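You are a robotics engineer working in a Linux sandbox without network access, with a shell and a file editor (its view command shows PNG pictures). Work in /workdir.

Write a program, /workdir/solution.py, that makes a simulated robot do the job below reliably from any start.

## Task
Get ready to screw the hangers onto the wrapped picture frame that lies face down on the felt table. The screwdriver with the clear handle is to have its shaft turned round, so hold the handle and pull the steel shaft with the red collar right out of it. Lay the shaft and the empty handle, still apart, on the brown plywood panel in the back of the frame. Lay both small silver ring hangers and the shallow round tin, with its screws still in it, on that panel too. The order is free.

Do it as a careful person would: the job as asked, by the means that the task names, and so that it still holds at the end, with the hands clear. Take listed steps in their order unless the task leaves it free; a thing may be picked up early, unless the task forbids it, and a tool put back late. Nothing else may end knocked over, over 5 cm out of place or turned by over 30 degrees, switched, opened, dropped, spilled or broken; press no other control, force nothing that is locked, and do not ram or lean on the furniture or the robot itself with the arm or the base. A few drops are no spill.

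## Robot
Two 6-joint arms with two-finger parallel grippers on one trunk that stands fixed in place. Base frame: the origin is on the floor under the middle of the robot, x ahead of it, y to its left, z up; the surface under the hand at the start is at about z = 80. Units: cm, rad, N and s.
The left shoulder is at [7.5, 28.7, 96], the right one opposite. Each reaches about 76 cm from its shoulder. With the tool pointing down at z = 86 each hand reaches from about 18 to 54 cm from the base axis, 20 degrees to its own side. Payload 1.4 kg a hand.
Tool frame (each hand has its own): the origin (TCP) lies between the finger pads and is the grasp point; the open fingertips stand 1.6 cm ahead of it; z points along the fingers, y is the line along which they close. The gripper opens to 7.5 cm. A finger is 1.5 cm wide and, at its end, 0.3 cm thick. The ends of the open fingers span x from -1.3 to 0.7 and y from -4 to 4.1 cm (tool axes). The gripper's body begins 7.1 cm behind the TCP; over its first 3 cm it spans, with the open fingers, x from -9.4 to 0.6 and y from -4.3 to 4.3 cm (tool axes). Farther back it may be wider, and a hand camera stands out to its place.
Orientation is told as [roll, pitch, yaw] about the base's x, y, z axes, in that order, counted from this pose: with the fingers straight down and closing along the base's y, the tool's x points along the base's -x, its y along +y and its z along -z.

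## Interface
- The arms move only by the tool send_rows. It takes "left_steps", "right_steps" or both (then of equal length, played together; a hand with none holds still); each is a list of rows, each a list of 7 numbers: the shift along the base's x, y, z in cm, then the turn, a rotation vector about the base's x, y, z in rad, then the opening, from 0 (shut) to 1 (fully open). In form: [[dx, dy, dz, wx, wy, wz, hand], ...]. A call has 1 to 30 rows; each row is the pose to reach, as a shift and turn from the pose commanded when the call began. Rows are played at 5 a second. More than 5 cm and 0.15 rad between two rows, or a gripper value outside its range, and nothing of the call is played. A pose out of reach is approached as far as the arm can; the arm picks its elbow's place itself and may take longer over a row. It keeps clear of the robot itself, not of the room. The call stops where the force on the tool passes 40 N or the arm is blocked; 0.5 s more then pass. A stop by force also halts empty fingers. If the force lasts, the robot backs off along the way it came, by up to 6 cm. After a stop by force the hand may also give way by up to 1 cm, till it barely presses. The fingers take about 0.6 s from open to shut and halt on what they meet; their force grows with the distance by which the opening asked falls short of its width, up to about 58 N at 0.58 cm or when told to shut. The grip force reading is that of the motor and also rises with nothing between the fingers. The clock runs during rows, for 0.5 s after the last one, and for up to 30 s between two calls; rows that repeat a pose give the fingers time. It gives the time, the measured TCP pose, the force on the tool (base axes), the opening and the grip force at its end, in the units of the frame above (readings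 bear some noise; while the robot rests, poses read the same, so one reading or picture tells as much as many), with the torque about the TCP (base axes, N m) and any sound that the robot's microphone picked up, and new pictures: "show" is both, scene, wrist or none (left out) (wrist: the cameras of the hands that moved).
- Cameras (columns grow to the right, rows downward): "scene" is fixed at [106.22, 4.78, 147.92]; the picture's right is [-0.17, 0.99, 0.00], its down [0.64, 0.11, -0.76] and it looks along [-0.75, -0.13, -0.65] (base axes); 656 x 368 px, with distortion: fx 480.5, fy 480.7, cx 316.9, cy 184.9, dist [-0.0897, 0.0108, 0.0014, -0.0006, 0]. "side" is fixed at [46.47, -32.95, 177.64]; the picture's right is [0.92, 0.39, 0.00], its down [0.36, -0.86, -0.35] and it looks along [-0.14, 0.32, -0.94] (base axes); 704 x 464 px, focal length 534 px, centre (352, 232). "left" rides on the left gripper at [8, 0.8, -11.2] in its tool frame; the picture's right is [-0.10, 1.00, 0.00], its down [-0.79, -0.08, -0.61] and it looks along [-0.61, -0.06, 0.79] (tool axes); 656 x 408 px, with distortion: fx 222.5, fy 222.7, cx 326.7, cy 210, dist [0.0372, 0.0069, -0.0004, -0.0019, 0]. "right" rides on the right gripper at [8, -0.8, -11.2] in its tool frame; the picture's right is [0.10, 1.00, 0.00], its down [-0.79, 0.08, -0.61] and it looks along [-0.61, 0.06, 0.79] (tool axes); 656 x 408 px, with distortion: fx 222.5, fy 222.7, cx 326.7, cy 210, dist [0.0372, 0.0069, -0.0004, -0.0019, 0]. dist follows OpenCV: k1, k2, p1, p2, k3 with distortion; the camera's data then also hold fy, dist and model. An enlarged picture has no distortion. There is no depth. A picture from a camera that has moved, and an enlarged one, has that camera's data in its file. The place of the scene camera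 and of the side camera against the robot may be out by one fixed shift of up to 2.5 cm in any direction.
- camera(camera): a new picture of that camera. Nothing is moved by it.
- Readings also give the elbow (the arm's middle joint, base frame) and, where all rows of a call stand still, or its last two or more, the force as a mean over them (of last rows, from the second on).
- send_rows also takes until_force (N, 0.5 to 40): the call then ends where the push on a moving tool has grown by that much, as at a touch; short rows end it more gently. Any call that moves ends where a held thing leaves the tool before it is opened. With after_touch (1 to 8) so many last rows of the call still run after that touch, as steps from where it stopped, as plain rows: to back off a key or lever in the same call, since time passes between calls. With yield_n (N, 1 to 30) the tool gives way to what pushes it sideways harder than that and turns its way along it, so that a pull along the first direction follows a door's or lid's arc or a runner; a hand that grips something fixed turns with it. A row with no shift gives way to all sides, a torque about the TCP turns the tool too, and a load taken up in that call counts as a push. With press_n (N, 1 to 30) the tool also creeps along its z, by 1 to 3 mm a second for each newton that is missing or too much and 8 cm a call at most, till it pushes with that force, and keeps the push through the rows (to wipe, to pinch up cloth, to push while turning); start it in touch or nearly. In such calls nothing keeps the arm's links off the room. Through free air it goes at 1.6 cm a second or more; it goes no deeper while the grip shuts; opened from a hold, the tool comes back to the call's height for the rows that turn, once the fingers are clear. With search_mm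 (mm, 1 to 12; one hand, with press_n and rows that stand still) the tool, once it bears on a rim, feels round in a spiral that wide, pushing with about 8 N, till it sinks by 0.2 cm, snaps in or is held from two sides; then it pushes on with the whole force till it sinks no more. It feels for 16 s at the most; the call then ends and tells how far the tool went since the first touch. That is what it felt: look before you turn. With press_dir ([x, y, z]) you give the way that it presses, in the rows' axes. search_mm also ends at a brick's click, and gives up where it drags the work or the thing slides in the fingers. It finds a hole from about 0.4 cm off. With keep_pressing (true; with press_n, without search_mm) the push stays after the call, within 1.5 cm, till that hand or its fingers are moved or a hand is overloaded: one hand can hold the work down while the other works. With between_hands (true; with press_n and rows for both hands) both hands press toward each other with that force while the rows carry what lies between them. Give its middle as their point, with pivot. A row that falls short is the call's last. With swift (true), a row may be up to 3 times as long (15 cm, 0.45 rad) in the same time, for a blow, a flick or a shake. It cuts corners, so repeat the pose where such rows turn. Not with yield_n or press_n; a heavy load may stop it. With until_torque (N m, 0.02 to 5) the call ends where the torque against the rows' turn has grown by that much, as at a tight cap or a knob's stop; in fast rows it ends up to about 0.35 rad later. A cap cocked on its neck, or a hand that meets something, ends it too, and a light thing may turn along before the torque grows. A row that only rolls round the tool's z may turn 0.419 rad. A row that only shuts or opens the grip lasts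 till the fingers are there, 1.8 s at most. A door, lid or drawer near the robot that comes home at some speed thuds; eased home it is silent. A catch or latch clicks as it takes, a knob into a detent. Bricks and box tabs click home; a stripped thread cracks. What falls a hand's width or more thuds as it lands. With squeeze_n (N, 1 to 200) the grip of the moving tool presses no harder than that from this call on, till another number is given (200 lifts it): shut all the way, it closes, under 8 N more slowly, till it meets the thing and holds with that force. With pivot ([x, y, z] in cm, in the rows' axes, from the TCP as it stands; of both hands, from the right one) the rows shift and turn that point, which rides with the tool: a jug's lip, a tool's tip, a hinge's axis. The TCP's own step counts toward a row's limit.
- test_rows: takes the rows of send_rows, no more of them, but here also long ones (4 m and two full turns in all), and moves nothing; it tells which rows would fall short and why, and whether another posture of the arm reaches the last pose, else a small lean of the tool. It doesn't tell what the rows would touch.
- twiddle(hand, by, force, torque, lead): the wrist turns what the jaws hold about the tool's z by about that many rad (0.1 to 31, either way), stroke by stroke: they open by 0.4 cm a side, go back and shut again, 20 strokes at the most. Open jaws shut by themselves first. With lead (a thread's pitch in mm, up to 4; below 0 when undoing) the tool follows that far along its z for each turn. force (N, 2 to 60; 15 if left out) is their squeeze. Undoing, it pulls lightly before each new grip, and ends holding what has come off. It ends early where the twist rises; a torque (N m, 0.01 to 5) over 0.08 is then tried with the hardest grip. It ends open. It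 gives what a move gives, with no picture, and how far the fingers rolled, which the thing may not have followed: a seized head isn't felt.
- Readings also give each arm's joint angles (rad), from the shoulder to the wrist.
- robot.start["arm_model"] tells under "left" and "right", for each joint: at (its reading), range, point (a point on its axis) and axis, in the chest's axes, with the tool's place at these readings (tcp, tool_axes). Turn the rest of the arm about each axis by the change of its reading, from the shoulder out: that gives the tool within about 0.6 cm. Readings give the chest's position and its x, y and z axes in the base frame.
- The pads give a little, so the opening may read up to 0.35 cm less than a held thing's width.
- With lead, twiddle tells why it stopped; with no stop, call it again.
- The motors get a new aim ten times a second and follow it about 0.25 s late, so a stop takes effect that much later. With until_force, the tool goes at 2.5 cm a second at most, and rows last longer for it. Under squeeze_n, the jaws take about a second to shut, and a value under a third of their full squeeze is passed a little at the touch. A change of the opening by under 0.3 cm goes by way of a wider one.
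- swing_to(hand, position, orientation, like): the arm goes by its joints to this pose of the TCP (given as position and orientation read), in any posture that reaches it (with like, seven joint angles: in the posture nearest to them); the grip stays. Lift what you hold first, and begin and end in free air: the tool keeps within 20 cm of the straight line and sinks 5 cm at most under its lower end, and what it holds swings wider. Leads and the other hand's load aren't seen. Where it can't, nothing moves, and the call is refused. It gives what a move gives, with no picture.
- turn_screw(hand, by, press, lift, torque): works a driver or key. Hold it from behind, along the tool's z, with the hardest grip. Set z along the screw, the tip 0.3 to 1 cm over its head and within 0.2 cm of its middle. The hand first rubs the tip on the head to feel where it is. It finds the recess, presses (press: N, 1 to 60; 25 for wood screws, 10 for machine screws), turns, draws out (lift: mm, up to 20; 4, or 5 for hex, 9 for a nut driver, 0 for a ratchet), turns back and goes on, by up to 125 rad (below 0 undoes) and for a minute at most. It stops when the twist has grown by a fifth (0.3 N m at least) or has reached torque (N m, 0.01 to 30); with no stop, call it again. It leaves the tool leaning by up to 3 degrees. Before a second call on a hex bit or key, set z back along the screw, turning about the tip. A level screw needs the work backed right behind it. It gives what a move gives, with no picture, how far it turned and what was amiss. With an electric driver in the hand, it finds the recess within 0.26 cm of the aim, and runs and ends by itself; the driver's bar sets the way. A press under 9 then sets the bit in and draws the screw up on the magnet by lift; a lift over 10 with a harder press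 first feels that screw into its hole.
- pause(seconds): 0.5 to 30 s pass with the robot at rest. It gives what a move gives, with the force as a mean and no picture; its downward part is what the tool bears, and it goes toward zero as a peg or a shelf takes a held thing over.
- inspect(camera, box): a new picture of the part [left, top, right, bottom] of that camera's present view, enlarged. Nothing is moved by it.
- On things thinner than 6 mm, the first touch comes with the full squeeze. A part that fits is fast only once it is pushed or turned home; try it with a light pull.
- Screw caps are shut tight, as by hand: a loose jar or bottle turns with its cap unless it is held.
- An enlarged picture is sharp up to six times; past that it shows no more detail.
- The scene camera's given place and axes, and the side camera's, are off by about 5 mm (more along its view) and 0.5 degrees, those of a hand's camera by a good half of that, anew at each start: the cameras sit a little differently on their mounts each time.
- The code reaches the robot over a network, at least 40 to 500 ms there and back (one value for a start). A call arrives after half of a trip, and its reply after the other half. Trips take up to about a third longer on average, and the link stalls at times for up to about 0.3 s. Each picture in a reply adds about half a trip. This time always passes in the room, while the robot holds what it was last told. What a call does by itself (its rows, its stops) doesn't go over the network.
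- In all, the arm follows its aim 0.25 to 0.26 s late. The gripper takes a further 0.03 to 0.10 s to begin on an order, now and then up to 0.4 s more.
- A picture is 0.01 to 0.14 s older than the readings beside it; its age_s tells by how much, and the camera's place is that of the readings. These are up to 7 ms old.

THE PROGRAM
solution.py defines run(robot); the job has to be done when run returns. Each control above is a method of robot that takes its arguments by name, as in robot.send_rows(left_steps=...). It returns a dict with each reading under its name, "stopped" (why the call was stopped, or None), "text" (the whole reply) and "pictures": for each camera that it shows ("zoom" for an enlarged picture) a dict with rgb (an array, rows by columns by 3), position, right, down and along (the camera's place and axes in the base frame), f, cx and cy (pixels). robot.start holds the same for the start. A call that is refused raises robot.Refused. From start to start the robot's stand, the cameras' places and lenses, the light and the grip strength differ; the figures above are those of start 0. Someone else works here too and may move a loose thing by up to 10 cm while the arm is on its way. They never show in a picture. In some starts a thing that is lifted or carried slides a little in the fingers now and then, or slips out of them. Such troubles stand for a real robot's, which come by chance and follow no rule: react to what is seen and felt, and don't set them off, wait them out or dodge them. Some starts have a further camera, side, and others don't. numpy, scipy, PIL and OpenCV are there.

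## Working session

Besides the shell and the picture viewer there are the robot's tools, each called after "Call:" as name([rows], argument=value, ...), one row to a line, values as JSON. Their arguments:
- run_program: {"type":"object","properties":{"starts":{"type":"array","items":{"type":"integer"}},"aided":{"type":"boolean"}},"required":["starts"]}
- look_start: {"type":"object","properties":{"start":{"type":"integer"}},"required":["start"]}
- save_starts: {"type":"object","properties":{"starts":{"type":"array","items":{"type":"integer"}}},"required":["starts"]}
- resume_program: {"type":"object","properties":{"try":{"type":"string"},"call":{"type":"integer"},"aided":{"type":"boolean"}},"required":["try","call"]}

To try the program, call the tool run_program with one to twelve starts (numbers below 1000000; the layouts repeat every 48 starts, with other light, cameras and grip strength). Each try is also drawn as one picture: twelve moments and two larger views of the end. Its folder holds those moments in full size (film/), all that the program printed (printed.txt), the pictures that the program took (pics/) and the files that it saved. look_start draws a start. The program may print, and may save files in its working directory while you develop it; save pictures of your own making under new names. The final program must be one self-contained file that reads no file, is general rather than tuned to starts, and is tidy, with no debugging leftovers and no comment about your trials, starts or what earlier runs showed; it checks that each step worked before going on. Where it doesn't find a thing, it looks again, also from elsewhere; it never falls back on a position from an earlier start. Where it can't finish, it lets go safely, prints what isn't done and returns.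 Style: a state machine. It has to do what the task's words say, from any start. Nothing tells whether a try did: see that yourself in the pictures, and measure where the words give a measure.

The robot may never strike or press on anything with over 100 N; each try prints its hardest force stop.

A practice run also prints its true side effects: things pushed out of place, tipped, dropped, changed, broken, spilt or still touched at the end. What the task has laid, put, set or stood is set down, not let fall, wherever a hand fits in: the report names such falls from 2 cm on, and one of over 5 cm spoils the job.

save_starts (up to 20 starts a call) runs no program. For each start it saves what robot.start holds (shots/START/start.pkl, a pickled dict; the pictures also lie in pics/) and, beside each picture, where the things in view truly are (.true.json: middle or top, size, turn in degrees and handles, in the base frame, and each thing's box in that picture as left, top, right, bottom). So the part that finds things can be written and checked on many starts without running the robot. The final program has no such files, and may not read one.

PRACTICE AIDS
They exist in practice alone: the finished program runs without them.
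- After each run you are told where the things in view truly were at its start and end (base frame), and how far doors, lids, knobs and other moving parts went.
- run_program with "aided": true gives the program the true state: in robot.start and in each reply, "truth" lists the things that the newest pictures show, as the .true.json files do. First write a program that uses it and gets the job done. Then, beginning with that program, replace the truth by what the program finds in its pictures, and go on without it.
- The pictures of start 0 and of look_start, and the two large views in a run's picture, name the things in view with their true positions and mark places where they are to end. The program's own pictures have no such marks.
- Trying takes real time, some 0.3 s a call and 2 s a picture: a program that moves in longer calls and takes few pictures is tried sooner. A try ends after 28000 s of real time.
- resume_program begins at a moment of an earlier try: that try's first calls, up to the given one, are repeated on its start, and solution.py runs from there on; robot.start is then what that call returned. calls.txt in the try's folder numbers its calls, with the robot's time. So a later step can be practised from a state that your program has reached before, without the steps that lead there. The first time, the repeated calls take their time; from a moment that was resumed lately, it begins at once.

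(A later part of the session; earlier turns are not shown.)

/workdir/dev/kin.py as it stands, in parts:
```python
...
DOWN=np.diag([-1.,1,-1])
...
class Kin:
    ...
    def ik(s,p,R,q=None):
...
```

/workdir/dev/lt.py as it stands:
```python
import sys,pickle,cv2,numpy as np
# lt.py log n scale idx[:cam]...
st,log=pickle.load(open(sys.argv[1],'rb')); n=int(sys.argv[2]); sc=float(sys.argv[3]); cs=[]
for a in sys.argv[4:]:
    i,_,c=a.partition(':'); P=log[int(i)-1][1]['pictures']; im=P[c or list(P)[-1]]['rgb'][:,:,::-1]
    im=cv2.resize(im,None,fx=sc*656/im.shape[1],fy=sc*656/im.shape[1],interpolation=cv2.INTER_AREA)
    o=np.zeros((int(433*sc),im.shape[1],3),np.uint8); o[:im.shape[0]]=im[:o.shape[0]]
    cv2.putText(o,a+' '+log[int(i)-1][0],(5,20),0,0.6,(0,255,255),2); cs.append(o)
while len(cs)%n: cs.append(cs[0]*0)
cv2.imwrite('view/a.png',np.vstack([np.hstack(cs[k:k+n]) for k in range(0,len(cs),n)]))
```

Call:
run_program(starts=[1,2,6,7])

```text
start 1: the program ran to its end; ended at 48 s after 29 calls; force stops 0; side effects: none; picture: runs/004_start1/film.png
truly, at the start (base frame, cm): screwdriver middle [57.9, -11.4, 81.2], turned 3.0 degrees; frame back top [50.0, 22.5, 82.1], turned -90.0 degrees; picture hanger middle [51.9, -6.0, 80.7], turned 0.0 degrees; picture hanger middle [44.9, -8.0, 80.7], turned 0.0 degrees; screw tin middle [48.0, -22.0, 80.7], turned -90.0 degrees; wrapped picture frame middle [50.0, 22.5, 81.3], turned -90.0 degrees; screwdriver shaft middle [57.8, -6.0, 81.1], turned 3.0 degrees; cardboard strip middle [54.9, -41.5, 80.1], turned -90.0 degrees; stapler handle middle [66.0, -30.9, 82.2], turned to -0.0 degrees (shut 0.0, open 8.0); stapler middle [65.3, -32.6, 80.5], turned 68.0 degrees
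truly, at the end (base frame, cm): screwdriver middle [57.9, -11.4, 81.2], turned 3.0 degrees; frame back top [50.0, 22.5, 82.1], turned -90.0 degrees; picture hanger middle [51.9, -6.0, 80.7], turned 0.0 degrees; picture hanger middle [44.9, -8.0, 80.7], turned 0.0 degrees; screw tin middle [48.0, -22.0, 80.7], turned -90.0 degrees; wood screw middle [48.5, -20.8, 80.6], turned 102.0 degrees; wood screw middle [47.4, -20.5, 80.6], turned -50.0 degrees; wood screw middle [49.2, -23.8, 80.6], turned -179.0 degrees; wood screw middle [46.8, -22.6, 80.6], turned 25.0 degrees; screwdriver shaft middle [57.8, -6.0, 81.1], turned 3.0 degrees; stapler handle middle [66.0, -30.9, 82.2], turned to -0.0 degrees (shut 0.0, open 8.0); stapler middle [65.3, -32.6, 80.5], turned 68.0 degrees; cardboard strip middle [54.9, -41.5, 80.1], turned -90.0 degrees; cardboard strip middle [72.0, -34.3, 80.1], turned -90.0 degrees; stapler base middle [61.7, -41.5, 80.2], turned to 0.1 degrees (shut 170.0, open 0.0); wrapped picture frame middle [50.0, 22.5, 81.3], turned -90.0 degrees
truly, parts that move: stapler handle turns from 0 (shut) to 8 (open) degrees: -0 at the start, -0 to -0 on the way, -0 at the end; stapler base turns from 170 (shut) to 0 (open) degrees: 0.1 at the start, 0.1 to 0.1 on the way, 0.1 at the end
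1 R right 2.0 [32.81, -31.92, 99.1] [-0.19  0.08  0.1 ] F [-1.4, 1.1, -0.9] w 7.49 0.0  
2 L left 4.2 [41.91, 3.99, 94.38] [-0.09 -0.01  0.38] F [-2.1, 0.3, 1.7] w 7.51 0.1  
3 L left 7.8 [42.01, -4.0, 95.26] [0.01 0.   0.26] F [-3.9, 5.3, -2.5] w 7.51 0.0  
4 L left 9.7 [39.95, 1.99, 96.24] [-0.05 -0.01 -0.76] F [-1.0, -0.7, -2.2] w 7.51 0.0  
5 L left 12.1 [40.23, 15.71, 99.52] [ 0.23 -0.29 -0.48] F [4.4, -1.7, 0.8] w 7.51 0.0  
7 L left 14.6 [22.3, 30.06, 104.15] [0.3  0.06 0.15] F [1.4, -1.9, 1.6] w 7.51 0.0  
8 R right 17.3 [43.9, -28.2, 97.11] [-0.1  -0.2   0.11] F [-4.3, -0.9, -1.7] w 7.49 0.1  
9 R right 19.7 [51.82, -18.32, 95.14] [-0.18 -0.32  0.14] F [-4.8, -2.7, -1.7] w 7.49 0.0  
10 R right 23.3 [46.14, -13.93, 96.22] [0.14 0.07 0.22] F [-2.8, -1.4, -0.7] w 7.49 0.1  
11 R right 25.3 [38.04, -12.0, 95.73] [ 0.04  0.   -0.27] F [3.9, 1.2, 0.0] w 7.49 0.0  
12 R right 27.7 [35.95, -12.02, 100.08] [-0.05 -0.02  0.08] F [1.8, 0.1, 0.9] w 7.49 0.0  
13 R right 29.6 [36.99, 1.72, 97.3] [-0.01 -0.28  0.3 ] F [-4.3, -5.6, -2.7] w 7.49 0.0  
14 R right 31.6 [40.97, 14.79, 90.35] [-0.03 -0.21  0.35] F [-2.6, -4.4, -0.8] w 7.49 0.0  
16 R right 34.5 [41.81, -11.84, 87.67] [-0.19  0.16 -0.33] F [0.5, 1.9, -0.7] w 3.79 0.0  
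17 f right 35.5 [42.02, -11.7, 86.6] [0.02 0.3  0.6 ] F [-0.3, 0.4, 2.6] w 3.79 0.1  
18 f right 36.5 [41.99, -11.74, 85.43] [-0.01  0.26  0.43] F [-0.5, 0.6, 1.3] w 3.79 0.1  
19 f right 37.5 [42.02, -11.93, 84.98] [-0.48  0.07 -0.02] F [-3.5, -0.8, -0.6] w 3.79 0.1  
20 f right 38.5 [41.91, -11.88, 84.89] [-0.09  0.12 -0.11] F [2.7, 1.5, 0.3] w 3.79 0.1  
21 f right 39.4 [41.75, -12.34, 84.6] [-0.25  0.16 -0.4 ] F [2.4, 2.2, -0.5] w 3.79 0.1  
22 f right 40.4 [41.66, -12.15, 84.59] [-0.34 -0.15 -0.41] F [0.9, -0.4, -0.5] w 3.79 0.0  
23 f right 41.5 [41.6, -12.17, 84.72] [-0.4  -0.17 -0.78] F [1.0, -0.6, -2.6] w 3.79 0.1  
24 f right 42.5 [41.73, -12.07, 85.29] [-0.27 -0.07 -0.71] F [0.4, -0.3, -1.5] w 3.79 0.0  
25 f right 43.5 [41.78, -12.08, 86.29] [-0.22 -0.08 -0.71] F [-0.2, -1.3, -1.5] w 3.79 0.0  
26 f right 44.4 [42.09, -11.93, 86.27] [0.09 0.07 0.27] F [0.7, 0.0, 1.1] w 3.79 0.0  
27 R right 48.0 [51.98, -15.91, 88.3] [-0.02  0.09  0.3 ] F [-4.0, 0.8, 0.1] w 3.79 0.1

start 2: the program ran to its end; ended at 52 s after 29 calls; force stops 0; side effects: none; picture: runs/004_start2/film.png
truly, at the start (base frame, cm): screwdriver middle [57.9, -16.4, 81.2], turned 3.0 degrees; frame back top [50.0, 17.5, 82.1], turned -90.0 degrees; picture hanger middle [51.9, -11.0, 80.7], turned 0.0 degrees; picture hanger middle [44.9, -13.0, 80.7], turned 0.0 degrees; screw tin middle [48.0, -27.0, 80.7], turned -90.0 degrees; wrapped picture frame middle [50.0, 17.5, 81.3], turned -90.0 degrees; screwdriver shaft middle [57.8, -11.0, 81.1], turned 3.0 degrees; cardboard strip middle [54.9, -46.5, 80.1], turned -90.0 degrees
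truly, at the end (base frame, cm): screwdriver middle [57.9, -16.4, 81.2], turned 3.0 degrees; frame back top [50.0, 17.5, 82.1], turned -90.0 degrees; picture hanger middle [51.9, -11.0, 80.7], turned 0.0 degrees; picture hanger middle [44.9, -13.0, 80.7], turned 0.0 degrees; screw tin middle [48.0, -27.0, 80.7], turned -90.0 degrees; screwdriver shaft middle [57.8, -11.0, 81.1], turned 3.0 degrees; wood screw middle [48.5, -25.8, 80.6], turned 102.0 degrees; wood screw middle [47.4, -25.5, 80.6], turned -50.0 degrees; stapler handle middle [66.0, -35.9, 82.2], turned to -0.0 degrees (shut 0.0, open 8.0); stapler middle [65.3, -37.6, 80.5], turned 68.0 degrees; cardboard strip middle [72.0, -39.3, 80.1], turned -90.0 degrees; cardboard strip middle [54.9, -46.5, 80.1], turned -90.0 degrees; stapler base middle [61.7, -46.5, 80.2], turned to 0.1 degrees (shut 170.0, open 0.0); wrapped picture frame middle [50.0, 17.5, 81.3], turned -90.0 degrees; rag middle [85.9, -39.6, 82.5], its own corners [[83.9, -35.5, 80.3], [95.0, -32.8, 80.3], [92.4, -48.8, 84.2], [80.9, -42.1, 80.0]], 42% lying open
truly, parts that move: stapler handle turns from 0 (shut) to 8 (open) degrees: -0 at the start, -0 to -0 on the way, -0 at the end; stapler base turns from 170 (shut) to 0 (open) degrees: 0.1 at the start, 0.1 to 0.1 on the way, 0.1 at the end
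1 R right 2.1 [32.72, -31.81, 98.95] [-0.28  0.19 -0.05] F [-3.8, 0.8, -1.8] w 7.51 0.1  
2 L left 4.5 [41.83, 3.82, 94.22] [-0.17 -0.18  0.22] F [3.4, -1.9, 1.7] w 7.5 0.2  
3 L left 8.2 [42.02, -3.91, 95.32] [0.02 0.09 0.32] F [-4.1, 4.7, -1.1] w 7.5 0.0  
4 L left 10.2 [39.94, 1.77, 96.39] [-0.06 -0.23 -0.61] F [0.2, -1.8, -0.3] w 7.5 0.1  
5 L left 12.8 [40.01, 15.79, 99.62] [ 0.01 -0.21 -0.38] F [1.1, -2.0, -0.7] w 7.5 0.2  
7 L left 15.6 [22.55, 30.04, 104.21] [0.55 0.04 0.21] F [0.7, -0.6, 1.7] w 7.5 0.0  
8 R right 18.4 [43.75, -28.2, 97.17] [-0.25 -0.2   0.17] F [-5.9, -0.1, -1.0] w 7.51 0.0  
9 R right 21.0 [51.88, -18.29, 95.13] [-0.12 -0.29  0.13] F [-9.3, -2.4, -2.9] w 7.51 0.0  
10 R right 24.8 [45.93, -14.04, 96.32] [-0.07 -0.04  0.32] F [1.3, -0.2, -0.4] w 7.51 0.1  
11 R right 26.9 [38.08, -11.89, 95.92] [ 0.08  0.11 -0.08] F [3.2, 1.7, 1.1] w 7.51 0.1  
12 R right 29.5 [35.95, -12.15, 100.1] [-0.05 -0.15  0.1 ] F [-6.6, -4.5, -5.0] w 7.51 0.1  
13 R right 31.4 [36.9, 1.63, 97.02] [-0.1  -0.37  0.02] F [-4.4, -3.6, -2.3] w 7.51 0.1  
14 R right 33.6 [41.15, 14.89, 90.52] [ 0.15 -0.11  0.52] F [3.1, 2.1, 1.0] w 7.51 0.0  
16 R right 36.9 [42.1, -11.93, 87.75] [ 0.1   0.07 -0.25] F [3.3, 1.9, -0.5] w 3.79 0.0  
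17 f right 38.0 [42.17, -11.9, 86.74] [0.17 0.1  0.74] F [-0.2, 0.3, 2.6] w 3.79 0.1  
18 f right 39.1 [42.04, -11.95, 85.54] [0.04 0.05 0.54] F [1.4, 0.1, 1.5] w 3.79 0.1  
19 f right 40.2 [42.16, -12.05, 85.11] [-0.34 -0.05  0.11] F [-3.4, -1.4, 0.0] w 3.79 0.1  
20 f right 41.3 [42.02, -11.95, 85.01] [0.02 0.05 0.01] F [1.5, 1.6, 1.3] w 3.79 0.1  
21 f right 42.4 [41.93, -12.34, 84.75] [-0.07  0.16 -0.25] F [2.0, 1.8, -0.4] w 3.79 0.1  
22 f right 43.5 [41.88, -12.15, 84.75] [-0.12 -0.15 -0.25] F [-1.1, -2.1, -1.4] w 3.79 0.0  
23 f right 44.5 [41.89, -12.18, 84.92] [-0.11 -0.18 -0.58] F [-0.5, 0.4, -2.2] w 3.79 0.1  
24 f right 45.6 [41.82, -12.19, 85.29] [-0.18 -0.19 -0.71] F [0.5, -0.1, -2.7] w 3.79 0.1  
25 f right 46.7 [41.82, -12.19, 86.32] [-0.18 -0.19 -0.68] F [-2.2, -1.6, -3.9] w 3.79 0.0  
26 f right 47.8 [42.21, -11.99, 86.36] [0.21 0.01 0.36] F [1.9, 1.5, 1.4] w 3.79 0.0  
27 R right 51.4 [51.93, -15.9, 88.26] [-0.07  0.1   0.26] F [-5.5, -0.6, -0.3] w 3.79 0.0

start 6: the program ran to its end; ended at 54 s after 29 calls; force stops 0; side effects: none; picture: runs/004_start6/film.png
truly, at the start (base frame, cm): screwdriver middle [52.9, -16.4, 81.2], turned 3.0 degrees; frame back top [45.0, 17.5, 82.1], turned -90.0 degrees; picture hanger middle [46.9, -11.0, 80.7], turned 0.0 degrees; picture hanger middle [39.9, -13.0, 80.7], turned 0.0 degrees; screw tin middle [43.0, -27.0, 80.7], turned -90.0 degrees; wrapped picture frame middle [45.0, 17.5, 81.3], turned -90.0 degrees; cardboard strip middle [49.9, -46.5, 80.1], turned -90.0 degrees; wood screw middle [41.8, -27.6, 80.6], turned 25.0 degrees; wood screw middle [44.2, -28.8, 80.6], turned -179.0 degrees; wood screw middle [42.4, -25.5, 80.6], turned -50.0 degrees; wood screw middle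 [43.5, -25.8, 80.6], turned 102.0 degrees; hanging cord middle [47.2, -66.7, 80.2]; stapler base middle [56.7, -46.5, 80.2], turned to 0.1 degrees (shut 170.0, open 0.0); screwdriver shaft middle [52.8, -11.0, 81.1], turned 3.0 degrees; stapler middle [60.3, -37.6, 80.5], turned 68.0 degrees; stapler handle middle [61.0, -35.9, 82.2], turned to -0.0 degrees (shut 0.0, open 8.0)
truly, at the end (base frame, cm): screwdriver middle [52.9, -16.4, 81.2], turned 3.0 degrees; frame back top [45.0, 17.5, 82.1], turned -90.0 degrees; picture hanger middle [46.9, -11.0, 80.7], turned 0.0 degrees; picture hanger middle [39.9, -13.0, 80.7], turned 0.0 degrees; screw tin middle [43.0, -27.0, 80.7], turned -90.0 degrees; screwdriver shaft middle [52.8, -11.0, 81.1], turned 3.0 degrees; wood screw middle [43.5, -25.8, 80.6], turned 102.0 degrees; wood screw middle [42.4, -25.5, 80.6], turned -50.0 degrees; wood screw middle [44.2, -28.8, 80.6], turned -179.0 degrees; wood screw middle [41.8, -27.6, 80.6], turned 25.0 degrees; stapler handle middle [61.0, -35.9, 82.2], turned to -0.0 degrees (shut 0.0, open 8.0); stapler middle [60.3, -37.6, 80.5], turned 68.0 degrees; cardboard strip middle [67.0, -39.3, 80.1], turned -90.0 degrees; cardboard strip middle [49.9, -46.5, 80.1], turned -90.0 degrees; stapler base middle [56.7, -46.5, 80.2], turned to 0.1 degrees (shut 170.0, open 0.0); wrapped picture frame middle [45.0, 17.5, 81.3], turned -90.0 degrees
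truly, parts that move: stapler base turns from 170 (shut) to 0 (open) degrees: 0.1 at the start, 0.1 to 0.1 on the way, 0.1 at the end; stapler handle turns from 0 (shut) to 8 (open) degrees: -0 at the start, -0 to -0 on the way, -0 at the end
1 R right 2.1 [32.98, -31.92, 99.26] [-0.02  0.08  0.26] F [-1.1, -0.2, 0.5] w 7.5 0.1  
2 L left 4.5 [42.17, 4.02, 94.62] [0.17 0.02 0.62] F [1.4, -0.9, 1.2] w 7.49 0.1  
3 L left 8.4 [41.93, -4.06, 95.3] [-0.07 -0.06  0.3 ] F [-4.5, 6.3, -2.4] w 7.49 0.0  
4 L left 10.4 [40.04, 1.94, 96.16] [ 0.04 -0.06 -0.84] F [2.7, -2.4, -0.7] w 7.49 0.1  
5 L left 13.1 [40.04, 15.68, 99.35] [ 0.04 -0.32 -0.65] F [-0.4, 0.2, -1.8] w 7.49 0.0  
7 L left 16.1 [22.13, 29.73, 104.03] [ 0.13 -0.27  0.03] F [1.2, -0.8, 2.0] w 7.49 0.0  
8 R right 18.9 [43.91, -28.32, 97.2] [-0.09 -0.32  0.2 ] F [-4.7, 0.1, -2.0] w 7.5 0.1  
9 R right 21.6 [51.75, -18.38, 95.24] [-0.25 -0.38  0.24] F [-6.3, -1.8, -2.9] w 7.5 0.2  
10 R right 25.4 [45.93, -14.08, 96.19] [-0.07 -0.08  0.19] F [-3.6, -1.4, -2.0] w 7.5 0.0  
11 R right 27.6 [38.2, -12.02, 95.78] [ 0.2  -0.02 -0.22] F [4.2, 1.2, -0.2] w 7.5 0.0  
12 R right 30.3 [35.82, -12.06, 99.98] [-0.18 -0.06 -0.02] F [-7.9, -4.1, -5.2] w 7.5 0.1  
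13 R right 32.3 [37.14, 1.61, 97.26] [ 0.14 -0.39  0.26] F [-4.1, -4.6, -1.8] w 7.5 0.1  
14 R right 34.7 [41.08, 14.8, 90.51] [ 0.08 -0.2   0.51] F [2.5, 3.4, 1.7] w 7.5 0.1  
16 R right 38.0 [41.8, -11.85, 87.43] [-0.2   0.15 -0.57] F [5.3, 3.0, 0.4] w 3.77 0.1  
17 f right 39.3 [42.06, -11.79, 86.62] [0.06 0.21 0.62] F [0.3, 0.7, 2.0] w 3.77 0.0  
18 f right 40.4 [42.05, -11.78, 85.36] [0.05 0.22 0.36] F [0.4, 1.1, 2.1] w 3.77 0.0  
19 f right 41.6 [42.28, -11.99, 85.08] [-0.22  0.01  0.08] F [-3.5, -2.3, 0.1] w 3.77 0.1  
20 f right 42.7 [42.08, -11.97, 84.93] [ 0.08  0.03 -0.07] F [2.5, 1.3, 0.9] w 3.77 0.0  
21 f right 43.8 [41.97, -12.47, 84.65] [-0.03  0.03 -0.35] F [1.5, 3.0, 0.6] w 3.77 0.0  
22 f right 45.0 [41.91, -12.3, 84.65] [-0.09 -0.3  -0.35] F [-0.4, -0.4, -0.2] w 3.77 0.1  
23 f right 46.1 [41.76, -12.35, 84.78] [-0.24 -0.35 -0.72] F [0.2, -1.8, -2.5] w 3.77 0.1  
24 f right 47.2 [41.76, -12.34, 85.33] [-0.24 -0.34 -0.67] F [-0.1, -1.1, -2.7] w 3.77 0.2  
25 f right 48.3 [41.86, -12.31, 86.33] [-0.14 -0.31 -0.67] F [1.1, -0.1, -1.7] w 3.77 0.1  
26 f right 49.5 [42.34, -12.03, 86.41] [ 0.34 -0.03  0.41] F [2.4, -0.4, 1.0] w 3.77 0.1  
27 R right 53.2 [51.9, -15.91, 88.34] [-0.1   0.09  0.34] F [-10.1, -1.6, -1.0] w 3.77 0.0

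start 7: the program ran to its end; ended at 49 s after 29 calls; force stops 0; side effects: none; picture: runs/004_start7/film.png
truly, at the start (base frame, cm): screwdriver middle [57.9, -11.4, 81.2], turned 3.0 degrees; frame back top [50.0, 22.5, 82.1], turned -90.0 degrees; picture hanger middle [51.9, -6.0, 80.7], turned 0.0 degrees; picture hanger middle [44.9, -8.0, 80.7], turned 0.0 degrees; screw tin middle [48.0, -22.0, 80.7], turned -90.0 degrees; wrapped picture frame middle [50.0, 22.5, 81.3], turned -90.0 degrees; cardboard strip middle [54.9, -41.5, 80.1], turned -90.0 degrees; wood screw middle [46.8, -22.6, 80.6], turned 25.0 degrees; hanging cord middle [52.2, -61.7, 80.2]; wood screw middle [49.2, -23.8, 80.6], turned -179.0 degrees; wood screw middle [47.4, -20.5, 80.6], turned -50.0 degrees; stapler base middle [61.7, -41.4, 80.2], turned to 0.1 degrees (shut 170.0, open 0.0); screwdriver shaft middle [57.8, -5.9, 81.1], turned 3.0 degrees
truly, at the end (base frame, cm): screwdriver middle [57.9, -11.4, 81.2], turned 3.0 degrees; frame back top [50.0, 22.5, 82.1], turned -90.0 degrees; picture hanger middle [51.9, -6.0, 80.7], turned 0.0 degrees; picture hanger middle [44.9, -8.0, 80.7], turned 0.0 degrees; screw tin middle [48.0, -22.0, 80.7], turned -90.0 degrees; wood screw middle [48.5, -20.8, 80.6], turned 102.0 degrees; wood screw middle [47.4, -20.5, 80.6], turned -50.0 degrees; wood screw middle [49.2, -23.8, 80.6], turned -179.0 degrees; wood screw middle [46.8, -22.6, 80.6], turned 25.0 degrees; screwdriver shaft middle [57.8, -5.9, 81.1], turned 3.0 degrees; stapler handle middle [66.0, -30.9, 82.2], turned to -0.0 degrees (shut 0.0, open 8.0); stapler middle [65.3, -32.6, 80.5], turned 68.0 degrees; cardboard strip middle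 [54.9, -41.5, 80.1], turned -90.0 degrees; cardboard strip middle [72.0, -34.3, 80.1], turned -90.0 degrees; stapler base middle [61.7, -41.4, 80.2], turned to 0.1 degrees (shut 170.0, open 0.0); wrapped picture frame middle [50.0, 22.5, 81.3], turned -90.0 degrees
truly, parts that move: stapler base turns from 170 (shut) to 0 (open) degrees: 0.1 at the start, 0.1 to 0.1 on the way, 0.1 at the end; stapler handle turns from 0 (shut) to 8 (open) degrees: -0 at the start, -0 to -0 on the way, -0 at the end
1 R right 1.8 [32.58, -32.13, 99.13] [-0.42 -0.13  0.13] F [-4.7, -0.2, -1.7] w 7.51 0.1  
2 L left 4.1 [42.08, 3.75, 94.77] [ 0.08 -0.25  0.77] F [0.0, -0.2, 1.4] w 7.52 0.1  
3 L left 7.8 [42.11, -3.93, 95.34] [0.11 0.07 0.34] F [2.7, -3.1, 3.0] w 7.52 0.1  
4 L left 9.6 [40.07, 2.14, 96.12] [ 0.07  0.14 -0.88] F [0.5, -0.6, -2.0] w 7.52 0.0  
5 L left 12.2 [40.11, 15.93, 99.37] [ 0.11 -0.07 -0.63] F [-1.8, 0.2, -1.2] w 7.52 0.0  
7 L left 14.8 [21.86, 30.34, 104.16] [-0.14  0.34  0.16] F [1.4, -0.8, 1.4] w 7.52 0.1  
8 R right 17.5 [43.87, -28.15, 97.12] [-0.13 -0.15  0.12] F [-3.3, 0.1, -1.1] w 7.51 0.1  
9 R right 19.9 [51.98, -18.2, 95.25] [-0.02 -0.2   0.25] F [0.9, -0.3, 0.6] w 7.51 0.1  
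10 R right 23.6 [46.01, -14.04, 96.22] [ 0.01 -0.04  0.22] F [-4.5, -3.5, -3.0] w 7.51 0.1  
11 R right 25.7 [38.0, -11.94, 95.75] [ 0.    0.06 -0.25] F [3.3, 1.7, 0.8] w 7.51 0.1  
12 R right 28.2 [35.86, -12.01, 100.12] [-0.14 -0.01  0.12] F [-4.5, -3.4, -1.6] w 7.51 0.0  
13 R right 30.0 [37.06, 1.91, 97.29] [ 0.06 -0.09  0.29] F [-8.1, -8.6, -4.2] w 7.51 0.0  
14 R right 32.1 [41.04, 14.85, 90.65] [ 0.04 -0.15  0.65] F [-5.2, -7.3, -0.8] w 7.51 0.3  
16 R right 35.1 [41.94, -11.99, 87.78] [-0.06  0.01 -0.22] F [4.2, 3.3, 0.4] w 3.8 0.1  
17 f right 36.2 [42.06, -11.97, 86.72] [0.06 0.03 0.72] F [-0.3, 1.1, 2.5] w 3.8 0.1  
18 f right 37.2 [41.96, -12.03, 85.51] [-0.04 -0.03  0.51] F [0.2, 0.5, 0.9] w 3.8 0.1  
19 f right 38.2 [42.07, -12.17, 84.99] [-0.43 -0.17 -0.01] F [-4.0, -1.2, -0.2] w 3.8 0.2  
20 f right 39.2 [42.01, -12.05, 85.02] [ 0.01 -0.05  0.02] F [2.5, 0.4, -0.1] w 3.8 0.0  
21 f right 40.2 [41.82, -12.36, 84.71] [-0.18  0.14 -0.29] F [2.6, 2.8, -0.9] w 3.8 0.1  
22 f right 41.2 [41.75, -12.24, 84.73] [-0.25 -0.24 -0.27] F [0.3, -1.3, -0.7] w 3.8 0.0  
23 f right 42.2 [41.77, -12.2, 84.92] [-0.23 -0.2  -0.58] F [-1.1, -0.3, -2.3] w 3.8 0.1  
24 f right 43.2 [41.82, -12.22, 85.23] [-0.18 -0.22 -0.77] F [0.3, -0.3, -2.5] w 3.8 0.1  
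25 f right 44.2 [41.85, -12.19, 86.26] [-0.15 -0.19 -0.74] F [0.6, 0.0, -2.7] w 3.8 0.1  
26 f right 45.3 [42.18, -11.92, 86.27] [0.18 0.08 0.27] F [1.8, -0.6, 1.7] w 3.8 0.0  
27 R right 48.9 [51.86, -15.82, 88.19] [-0.14  0.18  0.19] F [-1.7, 0.4, -0.4] w 3.8 0.1
```

```bash
cd /workdir; cat > dev/fr.py <<'E'
import pickle,sys; exec(open('dev/kin.py').read())
np.set_printoptions(precision=1,suppress=True,linewidth=170)
st,log=pickle.load(open(sys.argv[1],'rb')); K=Kin(st['arm_model']['right']); qp=K.q0
for t,r in log:
    if t in('R','f'):
        q=np.array(r['right_joint angles'])[[0,1,3,4,5,6]]
        qm,_=K.ik(np.array(r['right_position']),Rot.from_euler('xyz',r['right_orientation']).as_matrix()@DOWN,q)
        qc,_=K.ik(*r['cmd']['right'],q); print(t,'move',(qc-qp)*1000,'cmd-meas',(qc-qm)*1000); qp=qc
E
python3 dev/fr.py runs/004_start1/log.pkl;  python3 dev/lt.py runs/004_start1/log.pkl 2 1 28 29 6 15
```

```text
R move [-579.3 -106.5  219.6 -195.7   22.2 -317.8] cmd-meas [-2.2  4.3 -1.  -6.5  0.7  1.6]
R move [ 167.1  348.7 -366.7  -38.3 -116.2 -784.9] cmd-meas [ 2.9  8.9 -8.5  4.6 -6.3 -6.6]
R move [ 205.3  114.7  -58.6 -236.5  -79.  -679.8] cmd-meas [  1.6   8.5  -7.5  -2.4 -11.1  -7.2]
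R move [  88.2  119.8 -263.2  302.9  243.1 1659. ] cmd-meas [1.2 3.9 2.2 4.8 5.  3.8]
R move [-100.7 -623.9 1006.4 -756.2 -463.2  273.5] cmd-meas [ -2.9 -10.3   5.5  -4.7  -6.2   7.3]
R move [ 258.   362.3 -760.   848.6  415.9 -460.8] cmd-meas [ 3.6  7.3 -6.8  4.5  6.7 -5.3]
R move [ 275.5  235.  -239.3 -171.   -33.7 -244.9] cmd-meas [ 3.5  8.8 -2.2 -6.1 -3.3 -5. ]
R move [ 108.7  324.6 -236.  -351.1   19.6   71.1] cmd-meas [ 2.5  8.7 -1.7 -8.6  2.5  0.8]
R move [-398.6 -640.5 1106.1 -376.2  230.6  457.9] cmd-meas [-2.2 -9.3  2.1 -3.3 10.   6.3]
f move [  0.   31.4  43.8 -75.2   0.1  -0.1] cmd-meas [-3.  13.4  4.6 -5.   9.2  6.4]
f move [ -0.   17.9  19.5 -37.3  -0.    0. ] cmd-meas [-2.6  8.7  5.4 -7.   8.9  5.5]
f move [ -6.6  14.4 -20.5   4.6  -2.8  -6.1] cmd-meas [ -5.1   9.  -11.7  -3.5   5.2  -1.5]
f move [  6.6 -14.3  20.3  -4.6   2.7   6.2] cmd-meas [-0.3 -4.6  3.9 -4.5  9.3  4.7]
f move [-11.9  -8.6  12.6  -6.4  -5.  -11.1] cmd-meas [ -4.6 -12.7   4.8  -7.8   4.2  -1.4]
f move [ 11.9   8.4 -12.4   6.4   4.9  11.1] cmd-meas [ 2.3 -4.4 -7.9 -1.2  8.9  5.3]
f move [ 0.  -8.9 -9.7 18.6  0.1 -0. ] cmd-meas [  1.7 -11.4 -13.4   7.5   8.2   5.6]
f move [-0.  -9.1 -9.6 18.6 -0.1  0. ] cmd-meas [  1.8 -14.   -6.9   5.6   9.6   4.4]
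f move [ -0.  -16.4 -21.1  37.4  -0.   -0. ] cmd-meas [  2.2 -13.3  -8.2   8.1   8.9   5.2]
f move [  0.   16.7  20.7 -37.3   0.1  -0. ] cmd-meas [ 3.2  4.3  5.  -3.9 10.1  5.8]
R move [ -295.5   456.8  -838.1   701.9  -708.2 -1787.2] cmd-meas [ -3.3  12.5 -10.1   8.   -4.1  -3. ]
```

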